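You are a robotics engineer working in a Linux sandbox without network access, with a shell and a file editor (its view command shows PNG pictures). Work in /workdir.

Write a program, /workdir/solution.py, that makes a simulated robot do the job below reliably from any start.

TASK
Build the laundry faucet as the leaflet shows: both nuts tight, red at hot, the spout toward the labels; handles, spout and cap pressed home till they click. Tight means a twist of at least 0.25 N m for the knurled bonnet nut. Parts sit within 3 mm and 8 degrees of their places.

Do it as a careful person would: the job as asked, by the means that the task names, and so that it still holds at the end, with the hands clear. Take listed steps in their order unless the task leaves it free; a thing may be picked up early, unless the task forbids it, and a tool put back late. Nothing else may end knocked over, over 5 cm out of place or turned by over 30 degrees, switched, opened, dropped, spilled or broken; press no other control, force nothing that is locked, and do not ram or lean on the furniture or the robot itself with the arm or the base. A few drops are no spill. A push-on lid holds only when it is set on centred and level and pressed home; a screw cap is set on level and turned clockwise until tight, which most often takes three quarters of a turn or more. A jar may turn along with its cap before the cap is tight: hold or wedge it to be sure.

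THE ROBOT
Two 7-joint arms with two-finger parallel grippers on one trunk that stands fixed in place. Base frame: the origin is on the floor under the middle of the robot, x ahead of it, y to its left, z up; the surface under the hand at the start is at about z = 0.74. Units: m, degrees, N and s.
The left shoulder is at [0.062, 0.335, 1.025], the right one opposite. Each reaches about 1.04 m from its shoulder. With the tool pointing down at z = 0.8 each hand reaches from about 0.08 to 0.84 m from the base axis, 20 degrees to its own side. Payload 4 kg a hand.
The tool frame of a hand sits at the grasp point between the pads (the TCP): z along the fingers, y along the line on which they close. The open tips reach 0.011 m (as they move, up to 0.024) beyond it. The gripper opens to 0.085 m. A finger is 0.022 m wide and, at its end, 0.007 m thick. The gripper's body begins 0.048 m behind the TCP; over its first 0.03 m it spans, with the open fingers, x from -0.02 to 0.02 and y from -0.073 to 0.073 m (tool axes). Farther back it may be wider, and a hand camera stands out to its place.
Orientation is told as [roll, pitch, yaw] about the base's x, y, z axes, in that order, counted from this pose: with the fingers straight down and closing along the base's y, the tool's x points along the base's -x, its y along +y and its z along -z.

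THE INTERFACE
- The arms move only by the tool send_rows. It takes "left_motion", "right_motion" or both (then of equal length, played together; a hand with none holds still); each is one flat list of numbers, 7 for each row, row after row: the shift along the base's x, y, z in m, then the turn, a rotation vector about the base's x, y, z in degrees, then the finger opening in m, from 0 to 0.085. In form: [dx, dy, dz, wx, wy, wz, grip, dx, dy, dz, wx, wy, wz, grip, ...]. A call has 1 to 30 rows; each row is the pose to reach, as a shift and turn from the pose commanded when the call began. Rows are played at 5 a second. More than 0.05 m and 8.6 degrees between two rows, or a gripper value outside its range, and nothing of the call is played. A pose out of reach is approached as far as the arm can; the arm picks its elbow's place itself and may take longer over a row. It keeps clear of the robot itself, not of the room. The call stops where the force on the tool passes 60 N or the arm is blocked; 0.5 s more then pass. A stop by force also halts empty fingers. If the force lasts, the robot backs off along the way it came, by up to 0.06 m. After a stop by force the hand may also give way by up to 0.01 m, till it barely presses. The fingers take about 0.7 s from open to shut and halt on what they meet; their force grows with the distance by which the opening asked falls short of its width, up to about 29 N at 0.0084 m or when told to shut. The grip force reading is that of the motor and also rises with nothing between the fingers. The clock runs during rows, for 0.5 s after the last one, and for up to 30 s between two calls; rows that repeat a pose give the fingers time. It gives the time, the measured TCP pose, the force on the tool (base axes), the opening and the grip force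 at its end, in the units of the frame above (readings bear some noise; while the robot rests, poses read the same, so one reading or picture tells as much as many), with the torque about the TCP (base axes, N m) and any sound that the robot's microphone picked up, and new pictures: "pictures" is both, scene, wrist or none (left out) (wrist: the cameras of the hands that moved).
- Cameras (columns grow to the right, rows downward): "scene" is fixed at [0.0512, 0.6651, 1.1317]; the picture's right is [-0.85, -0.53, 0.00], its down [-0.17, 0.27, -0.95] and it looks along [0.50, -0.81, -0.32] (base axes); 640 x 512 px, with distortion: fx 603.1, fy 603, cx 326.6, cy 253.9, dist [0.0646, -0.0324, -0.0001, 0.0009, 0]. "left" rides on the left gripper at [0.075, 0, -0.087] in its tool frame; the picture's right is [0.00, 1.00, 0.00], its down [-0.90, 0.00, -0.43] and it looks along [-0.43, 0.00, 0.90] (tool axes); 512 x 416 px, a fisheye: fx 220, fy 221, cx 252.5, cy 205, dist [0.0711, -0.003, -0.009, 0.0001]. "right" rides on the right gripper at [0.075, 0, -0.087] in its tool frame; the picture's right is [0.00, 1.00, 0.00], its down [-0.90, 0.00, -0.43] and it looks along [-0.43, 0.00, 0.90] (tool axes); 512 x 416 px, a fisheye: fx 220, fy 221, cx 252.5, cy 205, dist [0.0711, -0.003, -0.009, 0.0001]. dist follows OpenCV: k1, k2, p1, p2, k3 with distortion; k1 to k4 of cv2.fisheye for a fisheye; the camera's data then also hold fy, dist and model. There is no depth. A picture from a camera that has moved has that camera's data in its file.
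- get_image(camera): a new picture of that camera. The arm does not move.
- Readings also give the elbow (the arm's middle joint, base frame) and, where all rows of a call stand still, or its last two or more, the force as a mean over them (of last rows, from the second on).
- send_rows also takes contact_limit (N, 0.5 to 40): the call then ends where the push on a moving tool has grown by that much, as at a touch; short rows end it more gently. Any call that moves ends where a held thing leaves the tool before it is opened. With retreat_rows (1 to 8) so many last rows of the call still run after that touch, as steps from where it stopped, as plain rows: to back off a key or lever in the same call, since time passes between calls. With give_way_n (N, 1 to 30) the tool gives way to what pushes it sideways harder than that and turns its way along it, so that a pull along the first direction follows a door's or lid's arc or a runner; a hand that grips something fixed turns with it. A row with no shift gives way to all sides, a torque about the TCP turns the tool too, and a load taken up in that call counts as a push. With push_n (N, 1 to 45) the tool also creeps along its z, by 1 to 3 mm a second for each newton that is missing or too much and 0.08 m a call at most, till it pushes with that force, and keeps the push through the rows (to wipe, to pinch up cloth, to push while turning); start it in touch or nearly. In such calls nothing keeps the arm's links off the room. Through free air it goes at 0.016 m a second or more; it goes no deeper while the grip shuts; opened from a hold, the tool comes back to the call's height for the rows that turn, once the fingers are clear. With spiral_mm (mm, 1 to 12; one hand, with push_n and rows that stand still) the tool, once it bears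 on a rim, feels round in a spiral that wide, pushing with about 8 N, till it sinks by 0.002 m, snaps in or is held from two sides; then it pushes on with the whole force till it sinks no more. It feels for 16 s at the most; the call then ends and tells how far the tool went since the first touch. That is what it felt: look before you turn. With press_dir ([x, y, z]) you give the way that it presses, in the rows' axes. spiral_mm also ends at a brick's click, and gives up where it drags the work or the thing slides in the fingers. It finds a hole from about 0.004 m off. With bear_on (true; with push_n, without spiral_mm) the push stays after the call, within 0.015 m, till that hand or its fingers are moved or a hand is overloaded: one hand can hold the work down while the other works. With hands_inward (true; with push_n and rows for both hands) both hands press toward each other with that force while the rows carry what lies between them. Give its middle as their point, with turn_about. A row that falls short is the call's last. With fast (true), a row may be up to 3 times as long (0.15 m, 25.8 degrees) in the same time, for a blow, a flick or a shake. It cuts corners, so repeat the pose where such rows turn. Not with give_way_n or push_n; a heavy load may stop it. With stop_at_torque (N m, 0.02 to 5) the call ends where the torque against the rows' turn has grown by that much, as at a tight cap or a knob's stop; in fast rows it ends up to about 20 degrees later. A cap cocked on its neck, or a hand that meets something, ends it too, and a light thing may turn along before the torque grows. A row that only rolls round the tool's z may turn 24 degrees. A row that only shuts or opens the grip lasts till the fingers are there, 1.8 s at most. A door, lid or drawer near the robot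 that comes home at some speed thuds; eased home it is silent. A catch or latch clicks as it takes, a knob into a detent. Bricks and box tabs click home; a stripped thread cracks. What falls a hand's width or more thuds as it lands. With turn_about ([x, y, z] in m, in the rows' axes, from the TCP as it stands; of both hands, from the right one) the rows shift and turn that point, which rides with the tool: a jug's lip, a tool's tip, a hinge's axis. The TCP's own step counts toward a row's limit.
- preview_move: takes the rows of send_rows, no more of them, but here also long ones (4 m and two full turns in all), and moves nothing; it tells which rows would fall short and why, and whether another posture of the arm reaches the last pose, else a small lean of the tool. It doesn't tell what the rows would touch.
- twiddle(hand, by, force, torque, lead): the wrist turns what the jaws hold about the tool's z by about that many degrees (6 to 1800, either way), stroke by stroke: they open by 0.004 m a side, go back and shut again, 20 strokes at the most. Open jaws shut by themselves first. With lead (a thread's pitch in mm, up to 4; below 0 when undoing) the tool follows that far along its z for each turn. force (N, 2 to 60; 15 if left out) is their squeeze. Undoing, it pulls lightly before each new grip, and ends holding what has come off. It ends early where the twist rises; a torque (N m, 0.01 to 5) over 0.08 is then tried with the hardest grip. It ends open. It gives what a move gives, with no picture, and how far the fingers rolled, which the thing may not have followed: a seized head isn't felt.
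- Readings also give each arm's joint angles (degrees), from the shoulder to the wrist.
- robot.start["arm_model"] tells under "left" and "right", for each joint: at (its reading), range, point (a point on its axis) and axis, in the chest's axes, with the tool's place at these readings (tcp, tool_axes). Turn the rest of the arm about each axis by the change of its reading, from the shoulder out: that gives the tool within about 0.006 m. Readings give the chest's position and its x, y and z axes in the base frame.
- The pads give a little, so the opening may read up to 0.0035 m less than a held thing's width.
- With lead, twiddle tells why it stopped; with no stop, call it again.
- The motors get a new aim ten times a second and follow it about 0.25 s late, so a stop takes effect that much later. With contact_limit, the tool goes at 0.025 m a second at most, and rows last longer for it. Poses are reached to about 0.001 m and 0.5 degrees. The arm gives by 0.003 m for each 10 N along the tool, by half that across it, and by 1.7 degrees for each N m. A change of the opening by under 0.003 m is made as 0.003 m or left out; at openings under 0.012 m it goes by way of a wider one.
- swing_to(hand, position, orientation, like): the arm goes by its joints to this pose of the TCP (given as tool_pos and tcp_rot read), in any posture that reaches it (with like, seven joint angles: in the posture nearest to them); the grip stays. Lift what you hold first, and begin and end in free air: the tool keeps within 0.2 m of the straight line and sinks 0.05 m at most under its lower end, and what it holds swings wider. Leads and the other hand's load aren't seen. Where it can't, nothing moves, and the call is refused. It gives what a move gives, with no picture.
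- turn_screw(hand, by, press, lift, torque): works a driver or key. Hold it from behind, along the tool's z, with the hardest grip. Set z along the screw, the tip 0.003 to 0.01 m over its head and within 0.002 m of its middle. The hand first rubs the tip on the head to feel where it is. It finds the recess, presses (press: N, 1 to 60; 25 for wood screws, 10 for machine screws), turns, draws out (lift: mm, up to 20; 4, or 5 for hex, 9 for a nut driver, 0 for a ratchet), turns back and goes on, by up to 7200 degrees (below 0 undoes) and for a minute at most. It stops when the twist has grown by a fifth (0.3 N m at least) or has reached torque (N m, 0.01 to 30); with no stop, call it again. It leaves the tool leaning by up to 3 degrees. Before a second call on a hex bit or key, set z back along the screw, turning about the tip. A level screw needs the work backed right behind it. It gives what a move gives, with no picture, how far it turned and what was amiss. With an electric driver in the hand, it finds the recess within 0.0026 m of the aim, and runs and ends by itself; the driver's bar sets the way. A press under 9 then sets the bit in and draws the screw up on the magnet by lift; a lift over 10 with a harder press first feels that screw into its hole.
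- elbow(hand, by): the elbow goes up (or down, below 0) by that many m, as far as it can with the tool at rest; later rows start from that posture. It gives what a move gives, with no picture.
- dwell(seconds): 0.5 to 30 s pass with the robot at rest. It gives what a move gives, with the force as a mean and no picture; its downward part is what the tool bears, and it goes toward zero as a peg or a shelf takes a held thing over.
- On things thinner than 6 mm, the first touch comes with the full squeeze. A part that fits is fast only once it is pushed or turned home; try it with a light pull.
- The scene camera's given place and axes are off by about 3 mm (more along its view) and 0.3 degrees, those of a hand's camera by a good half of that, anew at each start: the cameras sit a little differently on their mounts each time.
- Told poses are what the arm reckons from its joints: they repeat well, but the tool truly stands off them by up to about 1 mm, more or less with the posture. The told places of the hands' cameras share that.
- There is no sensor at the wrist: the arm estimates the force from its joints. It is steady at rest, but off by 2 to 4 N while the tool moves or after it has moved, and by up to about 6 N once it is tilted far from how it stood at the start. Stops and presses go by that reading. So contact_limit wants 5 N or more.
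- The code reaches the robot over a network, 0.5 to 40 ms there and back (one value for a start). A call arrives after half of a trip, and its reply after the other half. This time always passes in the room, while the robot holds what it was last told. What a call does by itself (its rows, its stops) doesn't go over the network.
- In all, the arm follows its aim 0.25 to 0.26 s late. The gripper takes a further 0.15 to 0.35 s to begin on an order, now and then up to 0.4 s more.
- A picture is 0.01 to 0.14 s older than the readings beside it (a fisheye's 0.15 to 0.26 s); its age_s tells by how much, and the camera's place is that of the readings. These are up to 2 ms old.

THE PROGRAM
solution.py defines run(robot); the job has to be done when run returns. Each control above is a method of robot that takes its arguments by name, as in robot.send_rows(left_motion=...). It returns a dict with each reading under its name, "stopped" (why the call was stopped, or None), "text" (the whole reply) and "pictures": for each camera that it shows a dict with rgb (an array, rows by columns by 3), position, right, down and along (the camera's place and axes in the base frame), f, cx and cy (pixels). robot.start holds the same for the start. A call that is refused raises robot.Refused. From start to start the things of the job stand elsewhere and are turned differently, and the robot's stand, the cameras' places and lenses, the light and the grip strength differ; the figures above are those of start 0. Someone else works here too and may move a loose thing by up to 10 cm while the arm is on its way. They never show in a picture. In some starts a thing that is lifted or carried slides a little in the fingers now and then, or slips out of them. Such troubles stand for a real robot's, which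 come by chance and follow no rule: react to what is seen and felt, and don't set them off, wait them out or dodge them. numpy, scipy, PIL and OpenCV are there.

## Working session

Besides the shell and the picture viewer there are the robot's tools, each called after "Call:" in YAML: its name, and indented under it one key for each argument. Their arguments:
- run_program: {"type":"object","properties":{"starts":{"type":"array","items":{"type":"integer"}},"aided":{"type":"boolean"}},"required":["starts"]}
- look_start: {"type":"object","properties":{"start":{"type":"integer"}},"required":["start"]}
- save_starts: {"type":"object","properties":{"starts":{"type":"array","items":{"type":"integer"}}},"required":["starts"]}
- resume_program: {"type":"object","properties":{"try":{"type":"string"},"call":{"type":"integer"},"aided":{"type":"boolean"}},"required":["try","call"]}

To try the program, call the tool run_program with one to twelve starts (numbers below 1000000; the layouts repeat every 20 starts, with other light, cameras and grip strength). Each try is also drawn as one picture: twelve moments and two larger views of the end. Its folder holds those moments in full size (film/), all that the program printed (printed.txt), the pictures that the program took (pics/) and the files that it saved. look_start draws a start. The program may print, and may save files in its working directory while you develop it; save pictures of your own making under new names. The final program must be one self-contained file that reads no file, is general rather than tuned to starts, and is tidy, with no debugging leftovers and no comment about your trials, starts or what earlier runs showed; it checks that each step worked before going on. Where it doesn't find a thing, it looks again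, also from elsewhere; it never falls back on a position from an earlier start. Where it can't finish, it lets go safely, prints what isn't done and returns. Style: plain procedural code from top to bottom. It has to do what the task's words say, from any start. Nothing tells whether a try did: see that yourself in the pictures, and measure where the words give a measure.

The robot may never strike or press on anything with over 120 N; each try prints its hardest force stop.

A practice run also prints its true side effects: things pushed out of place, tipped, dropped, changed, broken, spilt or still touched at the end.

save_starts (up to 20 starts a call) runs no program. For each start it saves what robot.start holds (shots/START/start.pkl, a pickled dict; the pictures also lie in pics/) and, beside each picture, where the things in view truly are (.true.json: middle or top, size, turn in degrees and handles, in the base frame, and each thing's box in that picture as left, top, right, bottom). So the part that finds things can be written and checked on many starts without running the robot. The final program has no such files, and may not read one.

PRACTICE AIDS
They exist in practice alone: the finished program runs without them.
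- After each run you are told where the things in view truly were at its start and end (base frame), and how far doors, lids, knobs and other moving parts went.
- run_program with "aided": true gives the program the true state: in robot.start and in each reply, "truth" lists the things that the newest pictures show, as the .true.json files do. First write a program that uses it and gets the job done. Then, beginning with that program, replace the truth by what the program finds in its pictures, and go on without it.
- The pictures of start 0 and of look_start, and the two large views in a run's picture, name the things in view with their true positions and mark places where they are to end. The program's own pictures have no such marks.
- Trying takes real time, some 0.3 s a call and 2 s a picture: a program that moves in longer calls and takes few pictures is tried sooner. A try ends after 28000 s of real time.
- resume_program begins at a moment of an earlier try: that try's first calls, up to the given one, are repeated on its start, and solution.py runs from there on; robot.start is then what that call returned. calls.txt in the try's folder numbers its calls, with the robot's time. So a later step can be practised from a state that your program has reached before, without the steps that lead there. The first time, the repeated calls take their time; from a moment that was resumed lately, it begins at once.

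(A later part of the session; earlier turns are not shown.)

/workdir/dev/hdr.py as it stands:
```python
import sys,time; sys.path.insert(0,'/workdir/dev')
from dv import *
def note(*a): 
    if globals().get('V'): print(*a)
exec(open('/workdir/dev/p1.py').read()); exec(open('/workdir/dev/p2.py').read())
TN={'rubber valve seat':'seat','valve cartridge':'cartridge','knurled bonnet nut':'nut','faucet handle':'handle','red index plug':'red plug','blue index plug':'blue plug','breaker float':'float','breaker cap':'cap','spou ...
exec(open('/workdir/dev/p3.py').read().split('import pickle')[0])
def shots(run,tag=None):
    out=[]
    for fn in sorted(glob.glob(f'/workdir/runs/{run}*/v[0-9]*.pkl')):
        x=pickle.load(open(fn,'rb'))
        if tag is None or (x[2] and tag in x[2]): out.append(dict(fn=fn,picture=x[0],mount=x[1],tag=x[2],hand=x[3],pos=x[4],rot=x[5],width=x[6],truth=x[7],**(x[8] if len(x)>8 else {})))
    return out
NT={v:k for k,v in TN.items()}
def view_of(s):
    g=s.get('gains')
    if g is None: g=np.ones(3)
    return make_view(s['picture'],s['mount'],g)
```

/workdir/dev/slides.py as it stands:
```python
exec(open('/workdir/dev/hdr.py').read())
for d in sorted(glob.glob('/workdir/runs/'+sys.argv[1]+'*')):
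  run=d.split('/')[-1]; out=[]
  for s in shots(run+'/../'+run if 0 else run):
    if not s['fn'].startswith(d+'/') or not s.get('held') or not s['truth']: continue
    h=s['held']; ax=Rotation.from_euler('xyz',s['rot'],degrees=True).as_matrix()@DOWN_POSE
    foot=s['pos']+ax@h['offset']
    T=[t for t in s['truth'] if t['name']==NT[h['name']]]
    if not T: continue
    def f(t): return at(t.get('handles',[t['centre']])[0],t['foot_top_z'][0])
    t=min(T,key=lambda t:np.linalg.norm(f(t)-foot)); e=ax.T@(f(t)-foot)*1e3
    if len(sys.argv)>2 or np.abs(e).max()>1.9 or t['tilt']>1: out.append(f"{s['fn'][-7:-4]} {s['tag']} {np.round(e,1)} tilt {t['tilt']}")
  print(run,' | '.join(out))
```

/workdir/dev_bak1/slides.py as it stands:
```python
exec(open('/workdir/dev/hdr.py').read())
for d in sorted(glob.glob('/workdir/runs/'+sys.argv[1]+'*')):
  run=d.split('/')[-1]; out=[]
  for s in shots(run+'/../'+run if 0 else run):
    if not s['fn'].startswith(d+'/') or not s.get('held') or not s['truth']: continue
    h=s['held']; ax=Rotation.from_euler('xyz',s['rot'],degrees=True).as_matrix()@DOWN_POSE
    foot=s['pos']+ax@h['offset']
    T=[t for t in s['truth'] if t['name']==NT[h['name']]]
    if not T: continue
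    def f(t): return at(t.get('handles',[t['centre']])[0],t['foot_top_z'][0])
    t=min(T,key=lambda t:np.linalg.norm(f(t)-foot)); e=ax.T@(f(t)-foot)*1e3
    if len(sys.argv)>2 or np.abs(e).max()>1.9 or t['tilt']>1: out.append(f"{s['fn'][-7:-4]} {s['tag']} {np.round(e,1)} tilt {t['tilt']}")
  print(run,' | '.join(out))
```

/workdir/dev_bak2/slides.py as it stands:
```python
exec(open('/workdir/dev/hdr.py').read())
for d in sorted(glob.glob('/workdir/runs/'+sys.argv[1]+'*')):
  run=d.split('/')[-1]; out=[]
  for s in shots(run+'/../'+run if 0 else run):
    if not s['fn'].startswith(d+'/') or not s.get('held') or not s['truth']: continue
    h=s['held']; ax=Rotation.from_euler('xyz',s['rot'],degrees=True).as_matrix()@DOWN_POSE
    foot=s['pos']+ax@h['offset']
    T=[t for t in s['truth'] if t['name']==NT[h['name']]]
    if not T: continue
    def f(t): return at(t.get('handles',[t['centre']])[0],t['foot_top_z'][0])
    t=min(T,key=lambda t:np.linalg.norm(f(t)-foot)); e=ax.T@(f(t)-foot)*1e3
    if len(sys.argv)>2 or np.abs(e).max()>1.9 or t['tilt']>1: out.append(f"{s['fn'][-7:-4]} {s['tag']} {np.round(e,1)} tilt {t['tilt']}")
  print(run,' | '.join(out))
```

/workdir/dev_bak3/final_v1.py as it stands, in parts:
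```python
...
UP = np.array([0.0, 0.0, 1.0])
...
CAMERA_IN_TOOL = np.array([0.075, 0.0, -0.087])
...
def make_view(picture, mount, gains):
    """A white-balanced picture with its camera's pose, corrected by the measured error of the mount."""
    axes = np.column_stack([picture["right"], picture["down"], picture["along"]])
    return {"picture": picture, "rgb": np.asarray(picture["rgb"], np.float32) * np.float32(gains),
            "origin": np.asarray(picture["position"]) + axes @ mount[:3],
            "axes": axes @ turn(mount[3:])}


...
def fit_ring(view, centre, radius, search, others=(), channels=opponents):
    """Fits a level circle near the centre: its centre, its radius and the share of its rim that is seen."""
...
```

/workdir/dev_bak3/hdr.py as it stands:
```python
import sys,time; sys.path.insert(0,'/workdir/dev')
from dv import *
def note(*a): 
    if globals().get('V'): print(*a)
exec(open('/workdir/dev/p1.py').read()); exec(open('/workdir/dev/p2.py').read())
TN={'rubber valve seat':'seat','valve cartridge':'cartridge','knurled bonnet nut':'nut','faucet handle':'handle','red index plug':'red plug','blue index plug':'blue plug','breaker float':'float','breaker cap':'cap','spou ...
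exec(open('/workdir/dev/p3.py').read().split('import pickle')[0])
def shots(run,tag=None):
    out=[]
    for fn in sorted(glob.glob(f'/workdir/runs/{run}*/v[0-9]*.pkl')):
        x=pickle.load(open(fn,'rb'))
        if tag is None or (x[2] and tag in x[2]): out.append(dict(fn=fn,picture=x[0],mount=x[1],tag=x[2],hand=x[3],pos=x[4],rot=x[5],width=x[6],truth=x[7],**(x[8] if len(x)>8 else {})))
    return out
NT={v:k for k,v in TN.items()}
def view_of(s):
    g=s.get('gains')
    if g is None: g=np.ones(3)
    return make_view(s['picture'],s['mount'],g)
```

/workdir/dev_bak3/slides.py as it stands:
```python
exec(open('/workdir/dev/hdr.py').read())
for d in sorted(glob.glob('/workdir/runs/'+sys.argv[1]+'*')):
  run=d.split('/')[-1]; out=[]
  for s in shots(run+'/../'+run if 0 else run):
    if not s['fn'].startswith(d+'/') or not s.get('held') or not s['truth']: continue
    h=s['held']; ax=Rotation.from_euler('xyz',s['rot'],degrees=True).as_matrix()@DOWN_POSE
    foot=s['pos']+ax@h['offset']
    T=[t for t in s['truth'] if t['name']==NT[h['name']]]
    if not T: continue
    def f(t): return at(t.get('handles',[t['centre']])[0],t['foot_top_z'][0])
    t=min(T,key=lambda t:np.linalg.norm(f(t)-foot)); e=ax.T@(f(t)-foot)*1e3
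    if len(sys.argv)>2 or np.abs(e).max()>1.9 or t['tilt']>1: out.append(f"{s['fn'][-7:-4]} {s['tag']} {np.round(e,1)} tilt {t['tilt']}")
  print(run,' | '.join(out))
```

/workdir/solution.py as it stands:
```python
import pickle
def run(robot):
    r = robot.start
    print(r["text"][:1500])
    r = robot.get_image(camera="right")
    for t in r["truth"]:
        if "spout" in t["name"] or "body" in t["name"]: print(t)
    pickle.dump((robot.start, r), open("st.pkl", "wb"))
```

```bash
cd /workdir && cp dev/final_v1.py solution.py && sed -n 170,182p dev/p3.py | cut -c1-700 && cat > dev/t_y1.py <<'E'
exec(open('/workdir/dev/hdr.py').read())
import json
from PIL import Image
S=[s for s in shots('019') if s['tag']=='spout aim'][0]
def load(run,n):
    j=json.load(open(f'/workdir/runs/{run}/pics/{n}_right.json')); j['rgb']=np.asarray(Image.open(f'/workdir/runs/{run}/pics/{n}_right.png').convert('RGB'))
    for k in ('position','right','down','along'): j[k]=np.array(j[k])
    return j
print(S['held'])
for pic in (S['picture'],load('018_start242',392),load('018_start242',396)):
    v=make_view(pic,S['mount'],S['gains'])
    cam=np.column_stack([pic['right'],pic['down'],pic['along']])
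    C=np.array([[0,1,0],[-.9,0,-.43],[-.43,0,.9]]).T; C/=np.linalg.norm(C,axis=0)
    axes=cam@C.T; tcp=pic['position']-axes@CAMERA_IN_TOOL
    foot=tcp+axes@S['held']['gripped']; fw=axes[:,0]; top=foot+0.084*UP
    c,r,share=fit_ring(v,top+0.003*fw,0.0113,0.0035,(0.007,))
    print(np.round(tcp,4),'slide',1.35*((c-top)@fw-0.001),(c-top)@axes[:,1],r,share)
E
python3 dev/t_y1.py; grep -h -E "^  slid" runs/01[67]*/log.txt | tr '\n' '|'
```

```text
    world["shots"] = world.get("shots", 0) + 1  #dbg
    note("   shot", world["shots"], world.get("tag"))  #dbg
    pickle.dump((reply["pictures"][hand], world[hand]["mount"], world.get("tag"), hand, reading(hand, "tool_pos"), reading(hand, "tcp_rot"), reading(hand, "width"), reply.get("truth"), dict(gains=world[hand]["gains"], body=world["body"], held=world[hand]["held"], tops=dict(world["tops"]), done=list(world["done"]))), open("v%03d.pkl" % world["shots"], "wb"))  #dbg
def log(hand, position, options):  #dbg
    r = world["reply"]  #dbg
    extra = [l for l in r["text"].split("\n") if not l.startswith(("left", "right", "chest", "clock", "truth")) and l.strip()]  #dbg
    note("   t%.1f" % r["clock"], hand[0], np.round(reading(hand, "tool_pos") * 1e3, 1), "e", np.round((reading(hand, "tool_pos") - position) * 1e3, 1), r[hand + "_tcp_rot"], "F", r[hand + "_ft_force"], "w", r[hand + "_width"], r[hand + "_grasp_force"], options or "", " ".join(extra)[:330])  #dbg
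def look(hand):  #dbg
    arm, reply = world[hand], world["robot"].get_image(camera=hand)  #dbg
    if arm["gains"] is None: arm["gains"] = white_balance(make_view(reply["pictures"][hand], arm["mount"], np.ones(3))); note("gains", arm["gains"])  #dbg
    keep_shot(hand, reply)  #dbg
    return make_view(reply["pictures"][hand], arm["mount"], arm["gains"])  #dbg
{'name': 'spout', 'item': {'name': 'spout', 'foot': array([ 0.64, -0.34,  0.74]), 'tube': 175.0}, 'gripped': array([ 0.  , -0.  ,  0.09]), 'offset': array([ 0.  , -0.  ,  0.09]), 'tube': 270.0}
[0.6  0.08 1.  ] slide 0.0014014109499391478 -0.00019655777887948574 0.011386461327839173 0.6888888888888889
[0.59 0.08 1.  ] slide 0.001748761521752498 -0.0003329146948324499 0.01131098787549895 0.7
[0.59 0.   0.92] slide 0.00627579134026271 -0.00040724537543071487 0.010705362305713412 0.7555555555555555
  slide -0.7 0.7|  slide 0.7 0.68|  slide 1.4 0.68|  slide -0.5 0.73|  slide -0.7 0.67|  slide -0.6 0.64|  slide 2.4 0.73|  slide 2.6 0.69|  slid [-1.9 -0.9  2.6] 0.9|  slide 2.3 0.7|  slide 0.3 0.71|  slide 0.0 0.7|  slide -0.7 0.69|  slide 2.8 0.73|  slid [-1.2  1.   2.8] 1.4|  slide -0.5 0.81|
```

```bash
cd /workdir && ls runs | sed 's/_start.*//' | uniq -c | tr '\n' ' '; echo; grep -H -B3 "FOOT after spiral" runs/*/log.txt | grep -E "FOOT|spiral" | sed -E 's/runs\/([^/]*)\/log.txt./\1 /' | sed -E 's/ e \[.*\} / /' | cut -c1-230 | tail -60; echo; grep -H "left the tool" runs/*/log.txt | sed -E 's/runs\/([^/]*)\/log.txt./\1 /' | cut -c1-260
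```

```text
      1 002       1 003       1 004       1 005       1 006       4 007      12 008       4 009      12 010       1 011       4 012       4 013      12 014      12 015      12 016      12 017      12 018       1 019       1 020       1 021       1 022 
016_start159   FOOT cartridge 0.8099 True
016_start159    t166.2 l [467.9 -96.6 850.6] the left tool went since the first touch: [0.0007, 0.0011, 0.0001] stopped in row 4 (left hand): it sank and bears again, or is held from two sides; the commanded pose is now the measur
016_start159   FOOT after spiral cartridge 0.8004
016_start159   FOOT blue plug 0.8542 True
016_start159    t661.3 r [467.8 -98.5 882.5] the right tool went since the first touch: [-0.0001, 0.0001, -0.005] stopped in row 4 (right hand): it sank and bears again, or is held from two sides; the commanded pose is now the mea
016_start159   FOOT after spiral blue plug 0.849
016_start159   FOOT spout 0.8101 True
016_start159    t705.0 r [480.8 -52.3 887.2] the right tool went since the first touch: [-0.0039, -0.0007, -0.0164] stopped in row 4 (right hand): it sank and bears again, or is held from two sides; the commanded pose is now the m
016_start159   FOOT after spiral spout 0.7935
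017_start128   FOOT cartridge 0.81 True
017_start128    t178.2 l [629.8  84.6 851.5] the left tool went since the first touch: [-0.0014, 0.0002, -0.0094] stopped in row 4 (left hand): it sank and bears again, or is held from two sides; the commanded pose is now the meas
017_start128   FOOT after spiral cartridge 0.8009
017_start128   FOOT cartridge 0.8091 True
017_start128    t223.4 l [538.3  47.1 851.3] the left tool went since the first touch: [0.0011, 0.0008, 0.0003] stopped in row 4 (left hand): it sank and bears again, or is held from two sides; the commanded pose is now the measur
017_start128   FOOT after spiral cartridge 0.8005
017_start128   FOOT handle 0.8394 True
017_start128    t616.5 l [630.3  85.2 861.4] the left tool went since the first touch: [-0.0011, 0.0006, -0.0103] stopped in row 4 (left hand): it sank and bears again, or is held from two sides; the commanded pose is now the meas
017_start128   FOOT after spiral handle 0.8285
017_start128   FOOT red plug 0.8543 True
017_start128    t687.4 r [627.6  82.7 882.7] the right tool went since the first touch: [-0.0009, -0.0005, -0.0054] stopped in row 4 (right hand): it sank and bears again, or is held from two sides; the commanded pose is now the m
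017_start128   FOOT after spiral red plug 0.8489
017_start128   FOOT blue plug 0.8539 True
017_start128    t727.5 r [533.8  44.6 882.2] the right tool went since the first touch: [-0.0003, -0.0001, -0.0053] stopped in row 4 (right hand): it sank and bears again, or is held from two sides; the commanded pose is now the m
017_start128   FOOT after spiral blue plug 0.8487
017_start128   FOOT float 0.874 True
017_start128    t828.9 r [581.   63.9 900.7] the right tool went since the first touch: [-0.0004, 0.0, -0.012] stopped in row 4 (right hand): it sank and bears again, or is held from two sides; the commanded pose is now the measur
017_start128   FOOT after spiral float 0.8619
017_start128   FOOT cap 0.8744 True
017_start128    t862.6 r [579.3  63.1 896.1] the right tool went since the first touch: [-0.0012, -0.0008, 0.0001] stopped in row 4 (right hand): it sank and bears again, or is held from two sides; the commanded pose is now the me
017_start128   FOOT after spiral cap 0.8633
017_start136   FOOT red plug 0.8547 True
017_start136    t637.3 r [602.   15.6 882.6] the right tool went since the first touch: [-0.0009, 0.0001, -0.0053] stopped in row 4 (right hand): it sank and bears again, or is held from two sides; the commanded pose is now the me
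017_start136   FOOT after spiral red plug 0.8493
017_start136   FOOT blue plug 0.8543 True
017_start136    t672.7 r [598.3 -86.5 883.2] the right tool went since the first touch: [-0.0001, 0.0001, -0.0051] stopped in row 4 (right hand): it sank and bears again, or is held from two sides; the commanded pose is now the me
017_start136   FOOT after spiral blue plug 0.8491
017_start161   FOOT red plug 0.8547 True
017_start161    t628.6 r [373.5 -89.5 882.3] the right tool went since the first touch: [0.0, -0.0008, -0.0056] stopped in row 4 (right hand): it sank and bears again, or is held from two sides; the commanded pose is now the measu
017_start161   FOOT after spiral red plug 0.8489
017_start162   FOOT cap 0.8746 True
017_start162    t758.2 r [592.4   4.1 896.5] the right tool went since the first touch: [-0.0009, -0.0009, 0.0002] stopped in row 4 (right hand): it sank and bears again, or is held from two sides; the commanded pose is now the me
017_start162   FOOT after spiral cap 0.8635
017_start171   FOOT red plug 0.854 True
017_start171    t654.0 r [511.  -20.3 882.7] the right tool went since the first touch: [-0.0005, -0.0011, 0.0] stopped in row 4 (right hand): it sank and bears again, or is held from two sides; the commanded pose is now the measu
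017_start171   FOOT after spiral red plug 0.8489
017_start172   FOOT handle 0.8353 True
017_start172    t606.8 l [624.4  45.8 867.5] the left tool went since the first touch: [0.0, 0.001, -0.0004]
017_start172   FOOT after spiral handle 0.8345
017_start172   FOOT blue plug 0.8543 True
017_start172    t752.1 r [522.3  50.3 882.7] the right tool went since the first touch: [0.0001, -0.0003, -0.0052] stopped in row 4 (right hand): it sank and bears again, or is held from two sides; the commanded pose is now the me
017_start172   FOOT after spiral blue plug 0.849
017_start177   FOOT red plug 0.8545 True
017_start177    t628.0 r [387.2 -48.  882.3] the right tool went since the first touch: [-0.0001, -0.0011, -0.0054] stopped in row 4 (right hand): it sank and bears again, or is held from two sides; the commanded pose is now the m
017_start177   FOOT after spiral red plug 0.8489
017_start177   FOOT blue plug 0.8547 True
017_start177    t668.2 r [483.  -84.  882.8] the right tool went since the first touch: [-0.0003, -0.0009, -0.0053] stopped in row 4 (right hand): it sank and bears again, or is held from two sides; the commanded pose is now the m
017_start177   FOOT after spiral blue plug 0.8492
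017_start177   FOOT float 0.8752 True
017_start177    t743.6 r [433.8 -65.2 901.6] the right tool went since the first touch: [-0.0006, -0.0011, -0.0128] stopped in row 4 (right hand): it sank and bears again, or is held from two sides; the commanded pose is now the m
017_start177   FOOT after spiral float 0.8625

009_start52    t92.8 l [481.2 381.6 771.7] e [-0.1  0.1  0.1] [0.0, -0.2, 89.9] F [0.2, 2.0, 0.5] w 0.0196 1.6  stopped in row 1 (left hand): the held thing left the tool; the commanded pose is now the measured one
010_start73    t56.8 l [476.5 224.1 771.1] e [-0.2 -0.3 -0.5] [0.0, 0.0, 90.0] F [-0.5, -0.7, 0.5] w 0.0267 0.0  stopped in row 1 (left hand): the held thing left the tool; the commanded pose is now the measured one
013_start88    t886.8 l [625.7 355.8 889.2] e [-0.4 -0.  -0.5] [-0.2, -0.1, 90.1] F [0.4, 0.5, -0.3] w 0.0259 0.0  stopped in row 4 (left hand): the held thing left the tool; the commanded pose is now the measured one
014_start102    t639.6 l [595.1  55.8 890.5] e [0.3 0.2 0.8] [0.0, -0.1, -23.8] F [0.4, -2.2, -1.3] w 0.026 1.1  stopped in row 2 (left hand): the held thing left the tool; the commanded pose is now the measured one
014_start105    t165.2 l [456.7 293.6 889.7] e [ 0.   0.3 -0. ] [0.1, 0.0, 90.0] F [0.5, -0.6, -0.9] w 0.0 17.6  heard: thud stopped in row 4 (left hand): the held thing left the tool; the commanded pose is now the measured one
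016_start148    t63.5 l [578.5  68.9 819.2] e [ 2.1  5.4 -0.5] [-0.5, 0.4, -157.9] F [0.6, 0.3, 0.2] w 0.0 20.3  stopped in row 13 (left hand): the held thing left the tool; the commanded pose is now the measured one
016_start150    t526.3 r [ 560.2 -372.5  893.8] e [-0.2  0.   0.8] [0.0, 0.1, -90.1] F [0.3, 0.6, 0.2] w 0.0 26.1  stopped in row 4 (right hand): the held thing left the tool; the commanded pose is now the measured one
016_start156    t553.3 r [ 643.8 -292.7  893.4] e [-0.   0.1  0.4] [0.1, 0.0, -90.0] F [0.0, 0.6, -0.4] w 0.0 23.5  stopped in row 4 (right hand): the held thing left the tool; the commanded pose is now the measured one
017_start128    t54.8 l [573.   54.2 820.5] e [ 0.6 -1.   0.8] [-0.1, 0.2, -158.2] F [-0.9, -1.4, -1.6] w 0.0 19.1  stopped in row 5 (left hand): the held thing left the tool; the commanded pose is now the measured one
017_start172    t207.1 l [614.4 382.1 889.8] e [-0.3 -0.   0.1] [0.1, 0.1, 90.1] F [0.0, 1.0, -0.4] w 0.0259 1.5  stopped in row 4 (left hand): the held thing left the tool; the commanded pose is now the measured one
017_start174    t180.5 l [566.9 290.8 889.2] e [ 0.1  0.4 -0.5] [0.0, 0.0, 90.2] F [1.1, 2.5, 0.5] w 0.0 28.9  stopped in row 4 (left hand): the held thing left the tool; the commanded pose is now the measured one
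017_start174    t557.1 l [641.5 283.9 896.7] e [ 0.  -0.5  1. ] [-0.1, 0.1, 90.1] F [-0.6, 1.6, 1.5] w 0.0 27.5  heard: thud stopped in row 4 (left hand): the held thing left the tool; the commanded pose is now the measured one
```

```bash
cd /workdir && for r in 012 013 014 015 016 017; do python3 dev/slides.py $r 2>/dev/null | awk 'NF>1' | cut -c1-260; done
```

```text
012_start68 015 seat lifted [-1.1 -0.5 -0. ] tilt 3 | 016 seat aim [-0.9 -0.1  0.1] tilt 3 | 017 seat above [-1.  -0.3 -0.3] tilt 3 | 021 seat lifted [-0.8  0.   0. ] tilt 3 | 022 seat aim [-0.4  0.  -0.7] tilt 3 | 023 seat above [-1.2  0.2  0. ] tilt 3
012_start75 013 seat lifted [-0.6  0.6  0. ] tilt 2 | 014 seat aim [-1.   0.5 -0.4] tilt 2 | 015 seat above [-1.4  0.1  0.2] tilt 2 | 019 seat lifted [-0.5  0.9 -0. ] tilt 2 | 020 seat aim [-1.6  0.2  0.4] tilt 2 | 021 seat above [-2.   0.8 -0.2] tilt 2 | 027 
012_start76 013 seat lifted [-0.3  0.6  0. ] tilt 3 | 014 seat aim [-0.2  0.  -0.3] tilt 3 | 015 seat above [-0.1  0.6 -0.4] tilt 3 | 019 seat lifted [0.2 0.1 0. ] tilt 3 | 020 seat aim [-0.5  0.   0. ] tilt 3 | 021 seat above [-0.8  0.5  0. ] tilt 3 | 099 cap
012_start77 039 nut aim [-2.5  0.6 -0.1] tilt 0 | 040 nut above [-2.8  0.8  0.2] tilt 0 | 059 handle aim [-2.   0.2  0.4] tilt 0 | 060 handle above [-2.3  1.3 -0.2] tilt 0
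013_start79 013 seat lifted [-0.   0.2 -0. ] tilt 3 | 014 seat aim [-0.4  0.2 -0.5] tilt 3 | 015 seat above [-0.7  0.1 -0.1] tilt 3 | 020 seat lifted [ 0.3  0.5 -0. ] tilt 3 | 021 seat aim [ 0.2  0.3 -0.3] tilt 3 | 022 seat above [ 0.7  0.6 -0.8] tilt 3
013_start88 015 seat lifted [ 0.4 -0.5 -0. ] tilt 3 | 016 seat aim [ 0.5  0.5 -0.6] tilt 3 | 017 seat above [-0.1  0.2 -0.1] tilt 3 | 022 seat lifted [ 0.8 -0.1 -0. ] tilt 3 | 023 seat aim [ 0.5  0.7 -0.5] tilt 3 | 024 seat above [ 0.3  0.3 -0.3] tilt 3
013_start96 015 seat lifted [ 0.6  0.6 -0. ] tilt 2 | 016 seat aim [-0.3 -0.4 -0.1] tilt 2 | 017 seat above [-0.2 -0.3  0. ] tilt 2 | 022 seat lifted [-0.3  0.3  0. ] tilt 2 | 023 seat aim [ 0.5 -0.7 -0.4] tilt 2 | 024 seat above [ 0.5 -0.4 -0.6] tilt 2
014_start100 013 seat lifted [ 0.1 -0.2 -1. ] tilt 3 | 020 seat lifted [ 0.1 -0.4 -1. ] tilt 2 | 021 seat aim [ 0.1 -0.  -0.8] tilt 2 | 022 seat above [ 0.3  0.  -0.8] tilt 2 | 052 collar lifted [ 0.1  3.  -0. ] tilt 0 | 071 red plug lifted [-0.4  2.8 -0. ] ti
014_start101 025 seat lifted [ 0.4 -0.4 -1. ] tilt 3 | 026 seat aim [ 0.4  0.6 -0.8] tilt 3 | 027 seat above [ 0.   0.  -0.6] tilt 3
014_start102 016 seat lifted [-0.7  0.6  0. ] tilt 3 | 017 seat aim [-0.6 -0.2  0.3] tilt 3 | 018 seat above [-1.1 -0.1  0.4] tilt 3
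014_start103 016 seat lifted [ 0.1 -0.6 -1. ] tilt 3 | 017 seat aim [-0.9  0.1 -1.2] tilt 3 | 018 seat above [-0.4 -0.4 -0.6] tilt 2 | 023 seat lifted [-0.1 -0.6 -0. ] tilt 2 | 024 seat aim [-0.  -0.6 -0.9] tilt 3 | 025 seat above [-0.2 -0.3 -0.8] tilt 3
014_start104 020 seat lifted [ 0.2  0.  -1. ] tilt 3 | 021 seat aim [-0.1  0.6 -0.8] tilt 3 | 022 seat above [ 0.6  0.  -0.3] tilt 3
014_start105 013 seat lifted [ 0.6  0.5 -0. ] tilt 3 | 014 seat aim [ 0.3  0.6 -0.3] tilt 2 | 015 seat above [-0.2  0.2  0.1] tilt 3 | 020 seat lifted [0.1 0.3 0. ] tilt 2 | 021 seat aim [ 0.3 -0.2 -2.4] tilt 1
014_start106 013 seat lifted [ 0.7  0.  -1. ] tilt 3 | 014 seat aim [-0.   0.6 -0.7] tilt 3 | 020 seat lifted [ 0.8 -0.   0. ] tilt 2 | 021 seat aim [0.5 0.5 0.1] tilt 2 | 022 seat above [-0.7  0.5  0.1] tilt 2
014_start107 023 seat lifted [ 1.8 -0.3 -1. ] tilt 2 | 024 seat aim [-1.4  1.  -0.3] tilt 3 | 025 seat above [-0.9  0.9 -1.1] tilt 2 | 048 nut lifted [ 2.5 -0.5  0. ] tilt 0 | 061 handle lifted [ 2.6 -0.   0. ] tilt 0 | 068 handle lifted [ 2.6 -0.1  0. ] tilt 
014_start108 021 seat lifted [ 0.8 -0.  -0. ] tilt 3 | 022 seat aim [-1.3  0.7 -0.5] tilt 2 | 023 seat above [-1.3  0.2 -0.4] tilt 2 | 074 nut aim [-2.1  1.  -0. ] tilt 0
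014_start116 014 seat lifted [ 1.9  0.9 -1. ] tilt 2 | 015 seat aim [ 1.5  1.2 -0.8] tilt 2 | 016 seat above [ 1.2  1.2 -0.5] tilt 2 | 021 seat lifted [1.6 0.9 0. ] tilt 2 | 022 seat aim [ 0.9  1.3 -0.1] tilt 2 | 023 seat above [ 1.   1.1 -0.6] tilt 2 | 028 ca
014_start98 013 seat lifted [-0.7 -0.4  0. ] tilt 2 | 014 seat aim [-1.   0.5 -0.2] tilt 2 | 015 seat above [-1.3 -0.5 -0.8] tilt 2 | 020 seat lifted [-1.2  0.4  0. ] tilt 3 | 021 seat aim [-0.9 -0.  -0.6] tilt 2 | 022 seat above [-0.9 -0.4  0. ] tilt 2
014_start99 013 seat lifted [0.4 1.  0. ] tilt 2 | 014 seat aim [0.  0.3 0.2] tilt 2 | 015 seat above [0.3 1.  0.3] tilt 3
015_start102 014 seat lifted [-0.7  0.6  0. ] tilt 2 | 015 seat aim [-0.1  0.6 -0.5] tilt 3 | 016 seat above [-0.  -0.1 -0.1] tilt 2
015_start108 017 seat lifted [0.3 0.2 0. ] tilt 2 | 018 seat aim [-2.   1.  -0.3] tilt 2 | 019 seat above [-1.9  1.1  0.2] tilt 2 | 027 seat lifted [-0.1 -0.3 -0. ] tilt 2 | 028 seat aim [-1.8  0.3  0.1] tilt 2 | 029 seat above [-1.4  0.9 -0.3] tilt 2
015_start109 013 seat lifted [-0.1  0.3 -1. ] tilt 2 | 014 seat aim [-1.2  0.3 -0.2] tilt 3 | 015 seat above [-0.3  0.3 -0.5] tilt 3 | 020 seat lifted [-0.3 -0.1 -0. ] tilt 2 | 021 seat aim [-0.4 -0.1  0. ] tilt 2 | 022 seat above [-1.1 -0.  -0.2] tilt 2 | 092
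015_start110 013 seat lifted [ 0.5 -0.3 -0. ] tilt 2 | 020 seat lifted [ 0.6 -0.  -0. ] tilt 2 | 021 seat aim [-0.3  0.4 -0.4] tilt 2 | 022 seat above [-0.3  0.2 -0.1] tilt 2
015_start111 023 seat lifted [-0.8  0.3  0. ] tilt 3 | 024 seat aim [-0.9 -0.7  0.3] tilt 3 | 025 seat above [-0.6 -0.2  0.6] tilt 3 | 058 nut aim [-2.   0.1 -0. ] tilt 0
015_start112 015 seat lifted [ 0.7  0.6 -0. ] tilt 3 | 016 seat aim [0.5 0.5 0.1] tilt 3 | 017 seat above [ 0.5  0.  -0.3] tilt 3 | 022 seat lifted [ 0.8 -0.6 -1. ] tilt 2 | 023 seat aim [ 0.  -0.1 -0.3] tilt 2 | 024 seat above [-0.2 -0.2 -0. ] tilt 2 | 093 sp
015_start113 015 seat lifted [ 0.8  0.3 -1. ] tilt 3 | 016 seat aim [ 0.7 -0.3 -1.2] tilt 3 | 017 seat above [ 0.6 -0.3 -1. ] tilt 3
015_start114 020 seat lifted [0.3 0.3 0. ] tilt 2 | 021 seat aim [ 0.4  0.8 -0.1] tilt 2 | 022 seat above [-0.7  0.3 -0.1] tilt 2
015_start115 016 seat lifted [-0.8  0.7  0. ] tilt 3 | 017 seat aim [-1.1 -0.6  0.1] tilt 2 | 018 seat above [-1.  -0.4 -0.2] tilt 3 | 023 seat lifted [-1.2 -0.4 -0. ] tilt 3 | 024 seat aim [-0.5 -0.2  0.1] tilt 3 | 025 seat above [-1.  -0.3 -0.1] tilt 3
015_start117 013 seat lifted [ 0.8 -0.3 -0. ] tilt 3 | 014 seat aim [ 0.9  1.  -0.8] tilt 3 | 015 seat above [ 1.2 -0.1 -0.2] tilt 3 | 020 seat lifted [ 1.  -1.4 -1. ] tilt 2 | 021 seat aim [ 0.7  1.  -0.9] tilt 3 | 022 seat above [ 1.2  0.  -1.4] tilt 3 | 078
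015_start128 017 seat lifted [ 0.7 -0.4  0. ] tilt 2 | 018 seat aim [-1.8  0.8 -0.5] tilt 2 | 019 seat above [-0.9  0.5 -0.5] tilt 2 | 065 collar aim [ 2.2  0.5 -0.2] tilt 0 | 100 spout aim [1.3 0.5 5.9] tilt 1 | 101 spout above [0.8 0.6 5.5] tilt 1 | 113 cap 
015_start136 015 seat lifted [-0.9 -0.3 -1. ] tilt 2 | 016 seat aim [-0.1 -0.1 -0.4] tilt 2 | 017 seat above [-0.3  0.5 -0.8] tilt 2 | 094 spout aim [0.6 0.6 6.2] tilt 1 | 095 spout above [0.8 0.  5.9] tilt 1
016_start140 020 seat lifted [ 0.5 -0.2 -0. ] tilt 2 | 021 seat aim [ 0.5  0.7 -0.5] tilt 2 | 022 seat above [ 0.2  0.3 -0.2] tilt 2
016_start143 013 seat lifted [-1.  -0.6 -1. ] tilt 6 | 014 seat aim [-0.6  0.1 -1.2] tilt 6 | 015 seat above [-0.2  0.4 -1.3] tilt 6 | 020 seat lifted [-1.2 -1.   0. ] tilt 2 | 021 seat aim [-0.3  0.1 -0.7] tilt 2 | 022 seat above [-1.  -0.4 -0.1] tilt 2
016_start144 015 seat lifted [1.2 0.1 0. ] tilt 3 | 016 seat aim [ 1.2  0.1 -0.2] tilt 3 | 017 seat above [ 0.9 -0.2 -0. ] tilt 3 | 022 seat lifted [ 1.   0.3 -1. ] tilt 3 | 023 seat aim [ 1.3  0.2 -1.1] tilt 4 | 024 seat above [ 0.8 -0.1 -0.2] tilt 4
016_start145 013 seat lifted [ 0.3 -0.8 -0. ] tilt 2 | 014 seat aim [ 0.  -0.1 -0.6] tilt 2 | 015 seat above [ 0.7  0.5 -1.2] tilt 2 | 020 seat lifted [ 0.2 -0.1 -0. ] tilt 2 | 021 seat aim [ 1.5 -0.2 -0.4] tilt 2 | 022 seat above [ 0.3 -0.4  0. ] tilt 3
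016_start146 023 seat lifted [-0.3  0.2  0. ] tilt 3 | 024 seat aim [ 0.3 -0.  -0.1] tilt 3 | 025 seat above [ 0.1  0.1 -0.2] tilt 2
016_start147 016 seat lifted [-1.   0.1 -1. ] tilt 2 | 017 seat aim [-0.3 -0.3  0.5] tilt 2 | 018 seat above [-0.  -0.9 -0.1] tilt 2 | 096 spout aim [-0.   0.9  5.6] tilt 2 | 097 spout above [-0.2  0.8  5.3] tilt 1 | 098 spout aim [-1.  1.  8.] tilt 2 | 099 sp
016_start148 017 seat lifted [ 1.  -0.9  0. ] tilt 2 | 076 handle above [2.1 0.4 0.1] tilt 0 | 080 red plug lifted [-1.9 -0.1 -0. ] tilt 0
016_start149 013 seat lifted [ 0.4 -0.  -1. ] tilt 2 | 014 seat aim [-0.2  0.7 -0.4] tilt 3 | 015 seat above [-0.5  0.  -0.4] tilt 3 | 020 seat lifted [ 0.5 -0.4  0. ] tilt 3 | 021 seat aim [ 0.3 -0.1 -0.4] tilt 3 | 022 seat above [ 0.3  0.7 -0.3] tilt 3 | 059
016_start150 013 seat lifted [ 0.9  0.1 -0. ] tilt 2 | 014 seat aim [-0.3 -0.7  0.2] tilt 2 | 015 seat above [ 0.3  0.6 -0.2] tilt 2 | 020 seat lifted [ 1. -0. -0.] tilt 3 | 021 seat aim [ 0.5  0.  -0.3] tilt 3 | 022 seat above [ 0.3  0.1 -0.5] tilt 3 | 093 sp
016_start156 015 seat lifted [0.6 0.8 0. ] tilt 2 | 016 seat aim [-0.2  0.9 -0.2] tilt 2 | 017 seat above [0.4 0.9 0. ] tilt 3 | 022 seat lifted [ 0.2 -0.  -0. ] tilt 3 | 023 seat aim [0.9 0.6 0. ] tilt 3 | 024 seat above [-0.3 -0.  -0.4] tilt 3 | 073 handle a
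016_start158 013 seat lifted [ 0.5  0.5 -1. ] tilt 2 | 014 seat aim [-0.   0.1 -0.6] tilt 3 | 015 seat above [ 0.8  0.5 -1.1] tilt 3 | 020 seat lifted [0.2 0.5 0. ] tilt 3 | 021 seat aim [0.3 0.2 0.3] tilt 2 | 022 seat above [ 0.9  0.4 -0.2] tilt 2 | 063 handl
016_start159 013 seat lifted [ 0.5 -0.1 -0. ] tilt 3 | 014 seat aim [ 0.4  0.5 -0.6] tilt 3 | 015 seat above [ 0.4  0.2 -0.3] tilt 3 | 020 seat lifted [ 0.7 -0.1 -0. ] tilt 2 | 021 seat aim [ 0.2 -0.1 -0.8] tilt 3 | 022 seat above [ 0.7  0.2 -0.8] tilt 3 | 090
017_start109 013 seat lifted [ 0.3  0.1 -1. ] tilt 3 | 014 seat aim [ 0.3 -0.  -2.9] tilt 1 | 015 seat above [-0.7 -0.3 -2.3] tilt 1 | 020 seat lifted [-0.3 -0.  -0. ] tilt 2 | 021 seat aim [-0.8  0.5  0.2] tilt 2 | 022 seat above [-1.   0.3 -0.7] tilt 2
017_start128 017 seat lifted [ 0.6 -0.2 -1. ] tilt 2 | 018 seat aim [-1.8  0.5 -1.1] tilt 2 | 019 seat above [-1.6  0.2 -0.7] tilt 2 | 024 seat lifted [ 0.9 -0.3 -1. ] tilt 4 | 025 seat aim [-0.5  0.4 -0.9] tilt 4 | 026 seat above [-1.3  0.7 -0.9] tilt 4 | 062
017_start136 022 seat lifted [0.  0.4 0. ] tilt 3 | 023 seat aim [ 0.4 -0.1 -0.8] tilt 3 | 024 seat above [ 0.7  0.3 -0.9] tilt 3
017_start147 013 seat lifted [-0.8 -0.1  0. ] tilt 3 | 014 seat aim [0.4 0.2 0.5] tilt 2 | 015 seat above [ 0.4 -0.3  0.1] tilt 2
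017_start150 013 seat lifted [ 0.8  0.3 -1. ] tilt 3 | 014 seat aim [-0.  -0.2 -0.9] tilt 3 | 015 seat above [ 0.5 -0.1 -0.2] tilt 3 | 020 seat lifted [ 0.9  0.4 -1. ] tilt 3 | 021 seat aim [ 0.1  0.3 -0.7] tilt 3 | 022 seat above [-0.   0.3 -0.3] tilt 3 | 091
017_start158 013 seat lifted [-0.1  0.  -1. ] tilt 2 | 014 seat aim [ 0.5  0.2 -0.5] tilt 2 | 015 seat above [ 0.   0.3 -0.5] tilt 2 | 020 seat lifted [0.2 0.6 0. ] tilt 2 | 021 seat aim [ 0.   0.1 -0.1] tilt 2 | 022 seat above [ 0.4 -0.1  0. ] tilt 2 | 092 sp
017_start161 016 seat lifted [ 0.2  0.6 -0. ] tilt 3 | 017 seat aim [ 0.6 -0.2 -0.1] tilt 3 | 018 seat above [-0.  -0.7  0.2] tilt 3 | 023 seat lifted [0.1 0.4 0. ] tilt 3 | 024 seat aim [-0.2 -0.2 -0.2] tilt 3 | 025 seat above [ 0.3 -0.3  0.2] tilt 3
017_start162 013 seat lifted [-0.9 -0.4 -1. ] tilt 2 | 014 seat aim [-0.6 -0.1 -1. ] tilt 3 | 015 seat above [-0.3  0.6 -0.3] tilt 3 | 020 seat lifted [-0.8 -0.6  0. ] tilt 2 | 021 seat aim [-0.7  0.6 -0.4] tilt 2 | 022 seat above [-0.7 -0.  -0.7] tilt 2
017_start171 013 seat lifted [-0.7 -0.1 -0. ] tilt 2 | 014 seat aim [-0.3 -0.2 -0.7] tilt 2 | 015 seat above [-0.2 -0.7  0.1] tilt 2 | 020 seat lifted [-0.8 -0.7 -1. ] tilt 2 | 021 seat aim [-0.2  0.2 -0.5] tilt 2 | 022 seat above [-0.5 -0.6 -1.2] tilt 2
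017_start172 015 seat lifted [-0.5 -0.1 -0. ] tilt 2 | 022 seat lifted [-0.4 -0.3  0. ] tilt 3 | 023 seat aim [-0.6 -0.1 -0.5] tilt 3 | 024 seat above [-0.6 -0.4 -0.7] tilt 3 | 070 handle aim [-0.5 -0.7  7.3] tilt 1 | 071 handle above [-0.1 -0.1  7. ] tilt 1 |
017_start174 013 seat lifted [-0.4  0.4 -1. ] tilt 3 | 014 seat aim [ 0.3 -0.2 -0.8] tilt 3 | 015 seat above [-0.5  0.1 -0.8] tilt 3 | 020 seat lifted [-0.7 -0.3 -0. ] tilt 2 | 021 seat aim [ 0.4 -0.2 -3.5] tilt 1 | 022 seat above [-0.6  0.1 -3.3] tilt 1
017_start177 016 seat lifted [-0.1  0.6  0. ] tilt 3 | 017 seat aim [-0.  -0.7  0.2] tilt 3 | 018 seat above [ 0.9 -0.6  0.3] tilt 3 | 023 seat lifted [-0.   0.6  0. ] tilt 2 | 024 seat aim [ 0.6 -0.8  0.3] tilt 2 | 025 seat above [ 0.2 -0.4  0. ] tilt 2
```

```bash
cd /workdir && for r in 008 009 010 012 013 014 015 016 017; do python3 dev/slides.py $r 2>/dev/null; done > dev/slides.txt; python3 - <<'E'
for l in open('/workdir/dev/slides.txt'):
    run,_,rest=l.strip().partition(' ')
    e=[x.strip() for x in rest.split('|') if 'spout' in x]
    if e: print(run,' | '.join(e).replace('spout ',''))
E
echo; grep -H -A2 "FOOT spout" runs/*/log.txt | grep -E "FOOT after|since the first" | sed -E 's/runs\/([^/]*)\/log.txt./\1 /' | sed -E 's/ e \[.*\} / /' | cut -c1-170; grep -h "FOOT spout" runs/01[2-9]*/log.txt | awk '{print $3}' | sort | tr '\n' ' '
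```

```text
014_start100 085 lifted [-0.2 -2.1  0. ] tilt 0 | 087 above [ 2.5 -0.5 -0.1] tilt 0
015_start109 092 aim [0.9 0.3 4.1] tilt 2 | 093 above [ 0.7 -0.6  3.5] tilt 1
015_start112 093 lifted [2.2 0.7 0. ] tilt 0
015_start128 100 aim [1.3 0.5 5.9] tilt 1 | 101 above [0.8 0.6 5.5] tilt 1
015_start136 094 aim [0.6 0.6 6.2] tilt 1 | 095 above [0.8 0.  5.9] tilt 1
016_start147 096 aim [-0.   0.9  5.6] tilt 2 | 097 above [-0.2  0.8  5.3] tilt 1 | 098 aim [-1.  1.  8.] tilt 2 | 099 above [-1.   0.8  7.6] tilt 2 | 100 aim [-0.6  0.7  7.8] tilt 2 | 101 above [-0.9  0.9  7.5] tilt 2
016_start150 093 aim [ 2.2 -0.4  8.3] tilt 3 | 094 above [ 1.8 -0.6  7.6] tilt 4 | 095 aim [ 2.1 -0.2  7. ] tilt 4 | 096 above [ 2.4 -0.4  7.1] tilt 4
016_start158 096 aim [ 1.  -0.5  7.8] tilt 2 | 097 above [ 1.7 -1.   7.1] tilt 2
016_start159 090 lifted [ 2. -0.  0.] tilt 0 | 091 aim [1.9 0.  0.6] tilt 0
017_start128 094 aim [ 2.5 -0.2 -0. ] tilt 0 | 095 above [2.6 0.1 0.1] tilt 0 | 099 aim [ 2.6 -0.   0.2] tilt 0 | 100 above [ 2.2  0.9 -0.3] tilt 0
017_start150 091 aim [-0.1  0.2  4.1] tilt 1 | 092 above [0.1 0.4 8.1] tilt 1
017_start158 092 aim [-0.1  0.1  3.7] tilt 2 | 093 above [1.6 1.  1.8] tilt 2 | 094 aim [1.1 1.2 0.1] tilt 2 | 095 above [1.3 0.6 0.4] tilt 2
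017_start172 103 aim [-0.9  0.1  6.4] tilt 1 | 104 above [-0.1  0.   3.9] tilt 1

010_start65    t634.6 r [479.2  50.5 887. ] the right tool went since the first touch: [0.0003, -0.0022, 0.0]
010_start65   FOOT after spiral spout 0.7932
010_start66    t687.5 r [450.3 -10.1 903.3] the right tool went since the first touch: [0.0005, 0.002, -0.0001]
010_start66   FOOT after spiral spout 0.8098
014_start99    t663.0 r [484.1 -47.3 887.5] the right tool went since the first touch: [0.0013, 0.0013, -0.0001]
014_start99   FOOT after spiral spout 0.7932
015_start113    t754.6 r [587.7 -48.3 886.9] the right tool went since the first touch: [0.0007, 0.0017, -0.0002]
015_start113   FOOT after spiral spout 0.7936
015_start117    t735.7 r [435.  -65.1 887.7] the right tool went since the first touch: [-0.0016, -0.0016, -0.0167] stopped in row 4 (right hand): it sank and bears again
015_start117   FOOT after spiral spout 0.7932
015_start136    t731.4 r [601.2 -35.  892.8] the right tool went since the first touch: [0.0004, 0.0006, -0.0142] stopped in row 4 (right hand): it sank and bears again, 
015_start136   FOOT after spiral spout 0.7978
016_start150    t747.8 r [405.5 -59.  906.7] the right tool went since the first touch: [0.0003, 0.0017, -0.002]
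016_start150   FOOT after spiral spout 0.8125
016_start159    t705.0 r [480.8 -52.3 887.2] the right tool went since the first touch: [-0.0039, -0.0007, -0.0164] stopped in row 4 (right hand): it sank and bears again
016_start159   FOOT after spiral spout 0.7935
0.7931 0.7933 0.7933 0.7933 0.7934 0.7934 0.7934 0.7935 0.7935 0.7935 0.7935 0.7935 0.7936 0.7936 0.7936 0.7936 0.7936 0.7936 0.7936 0.7937 0.7937 0.7937 0.7937 0.7937 0.7937 0.7938 0.7938 0.7938 0.7938 0.7938 0.7938 0.7938 0.7938 0.7939 0.7939 0.7939 0.7939 0.794 0.7957 0.7961 0.7977 0.7982 0.7986 0.7987 0.8079 0.8081 0.81 0.8101 0.8122 0.8148 
```

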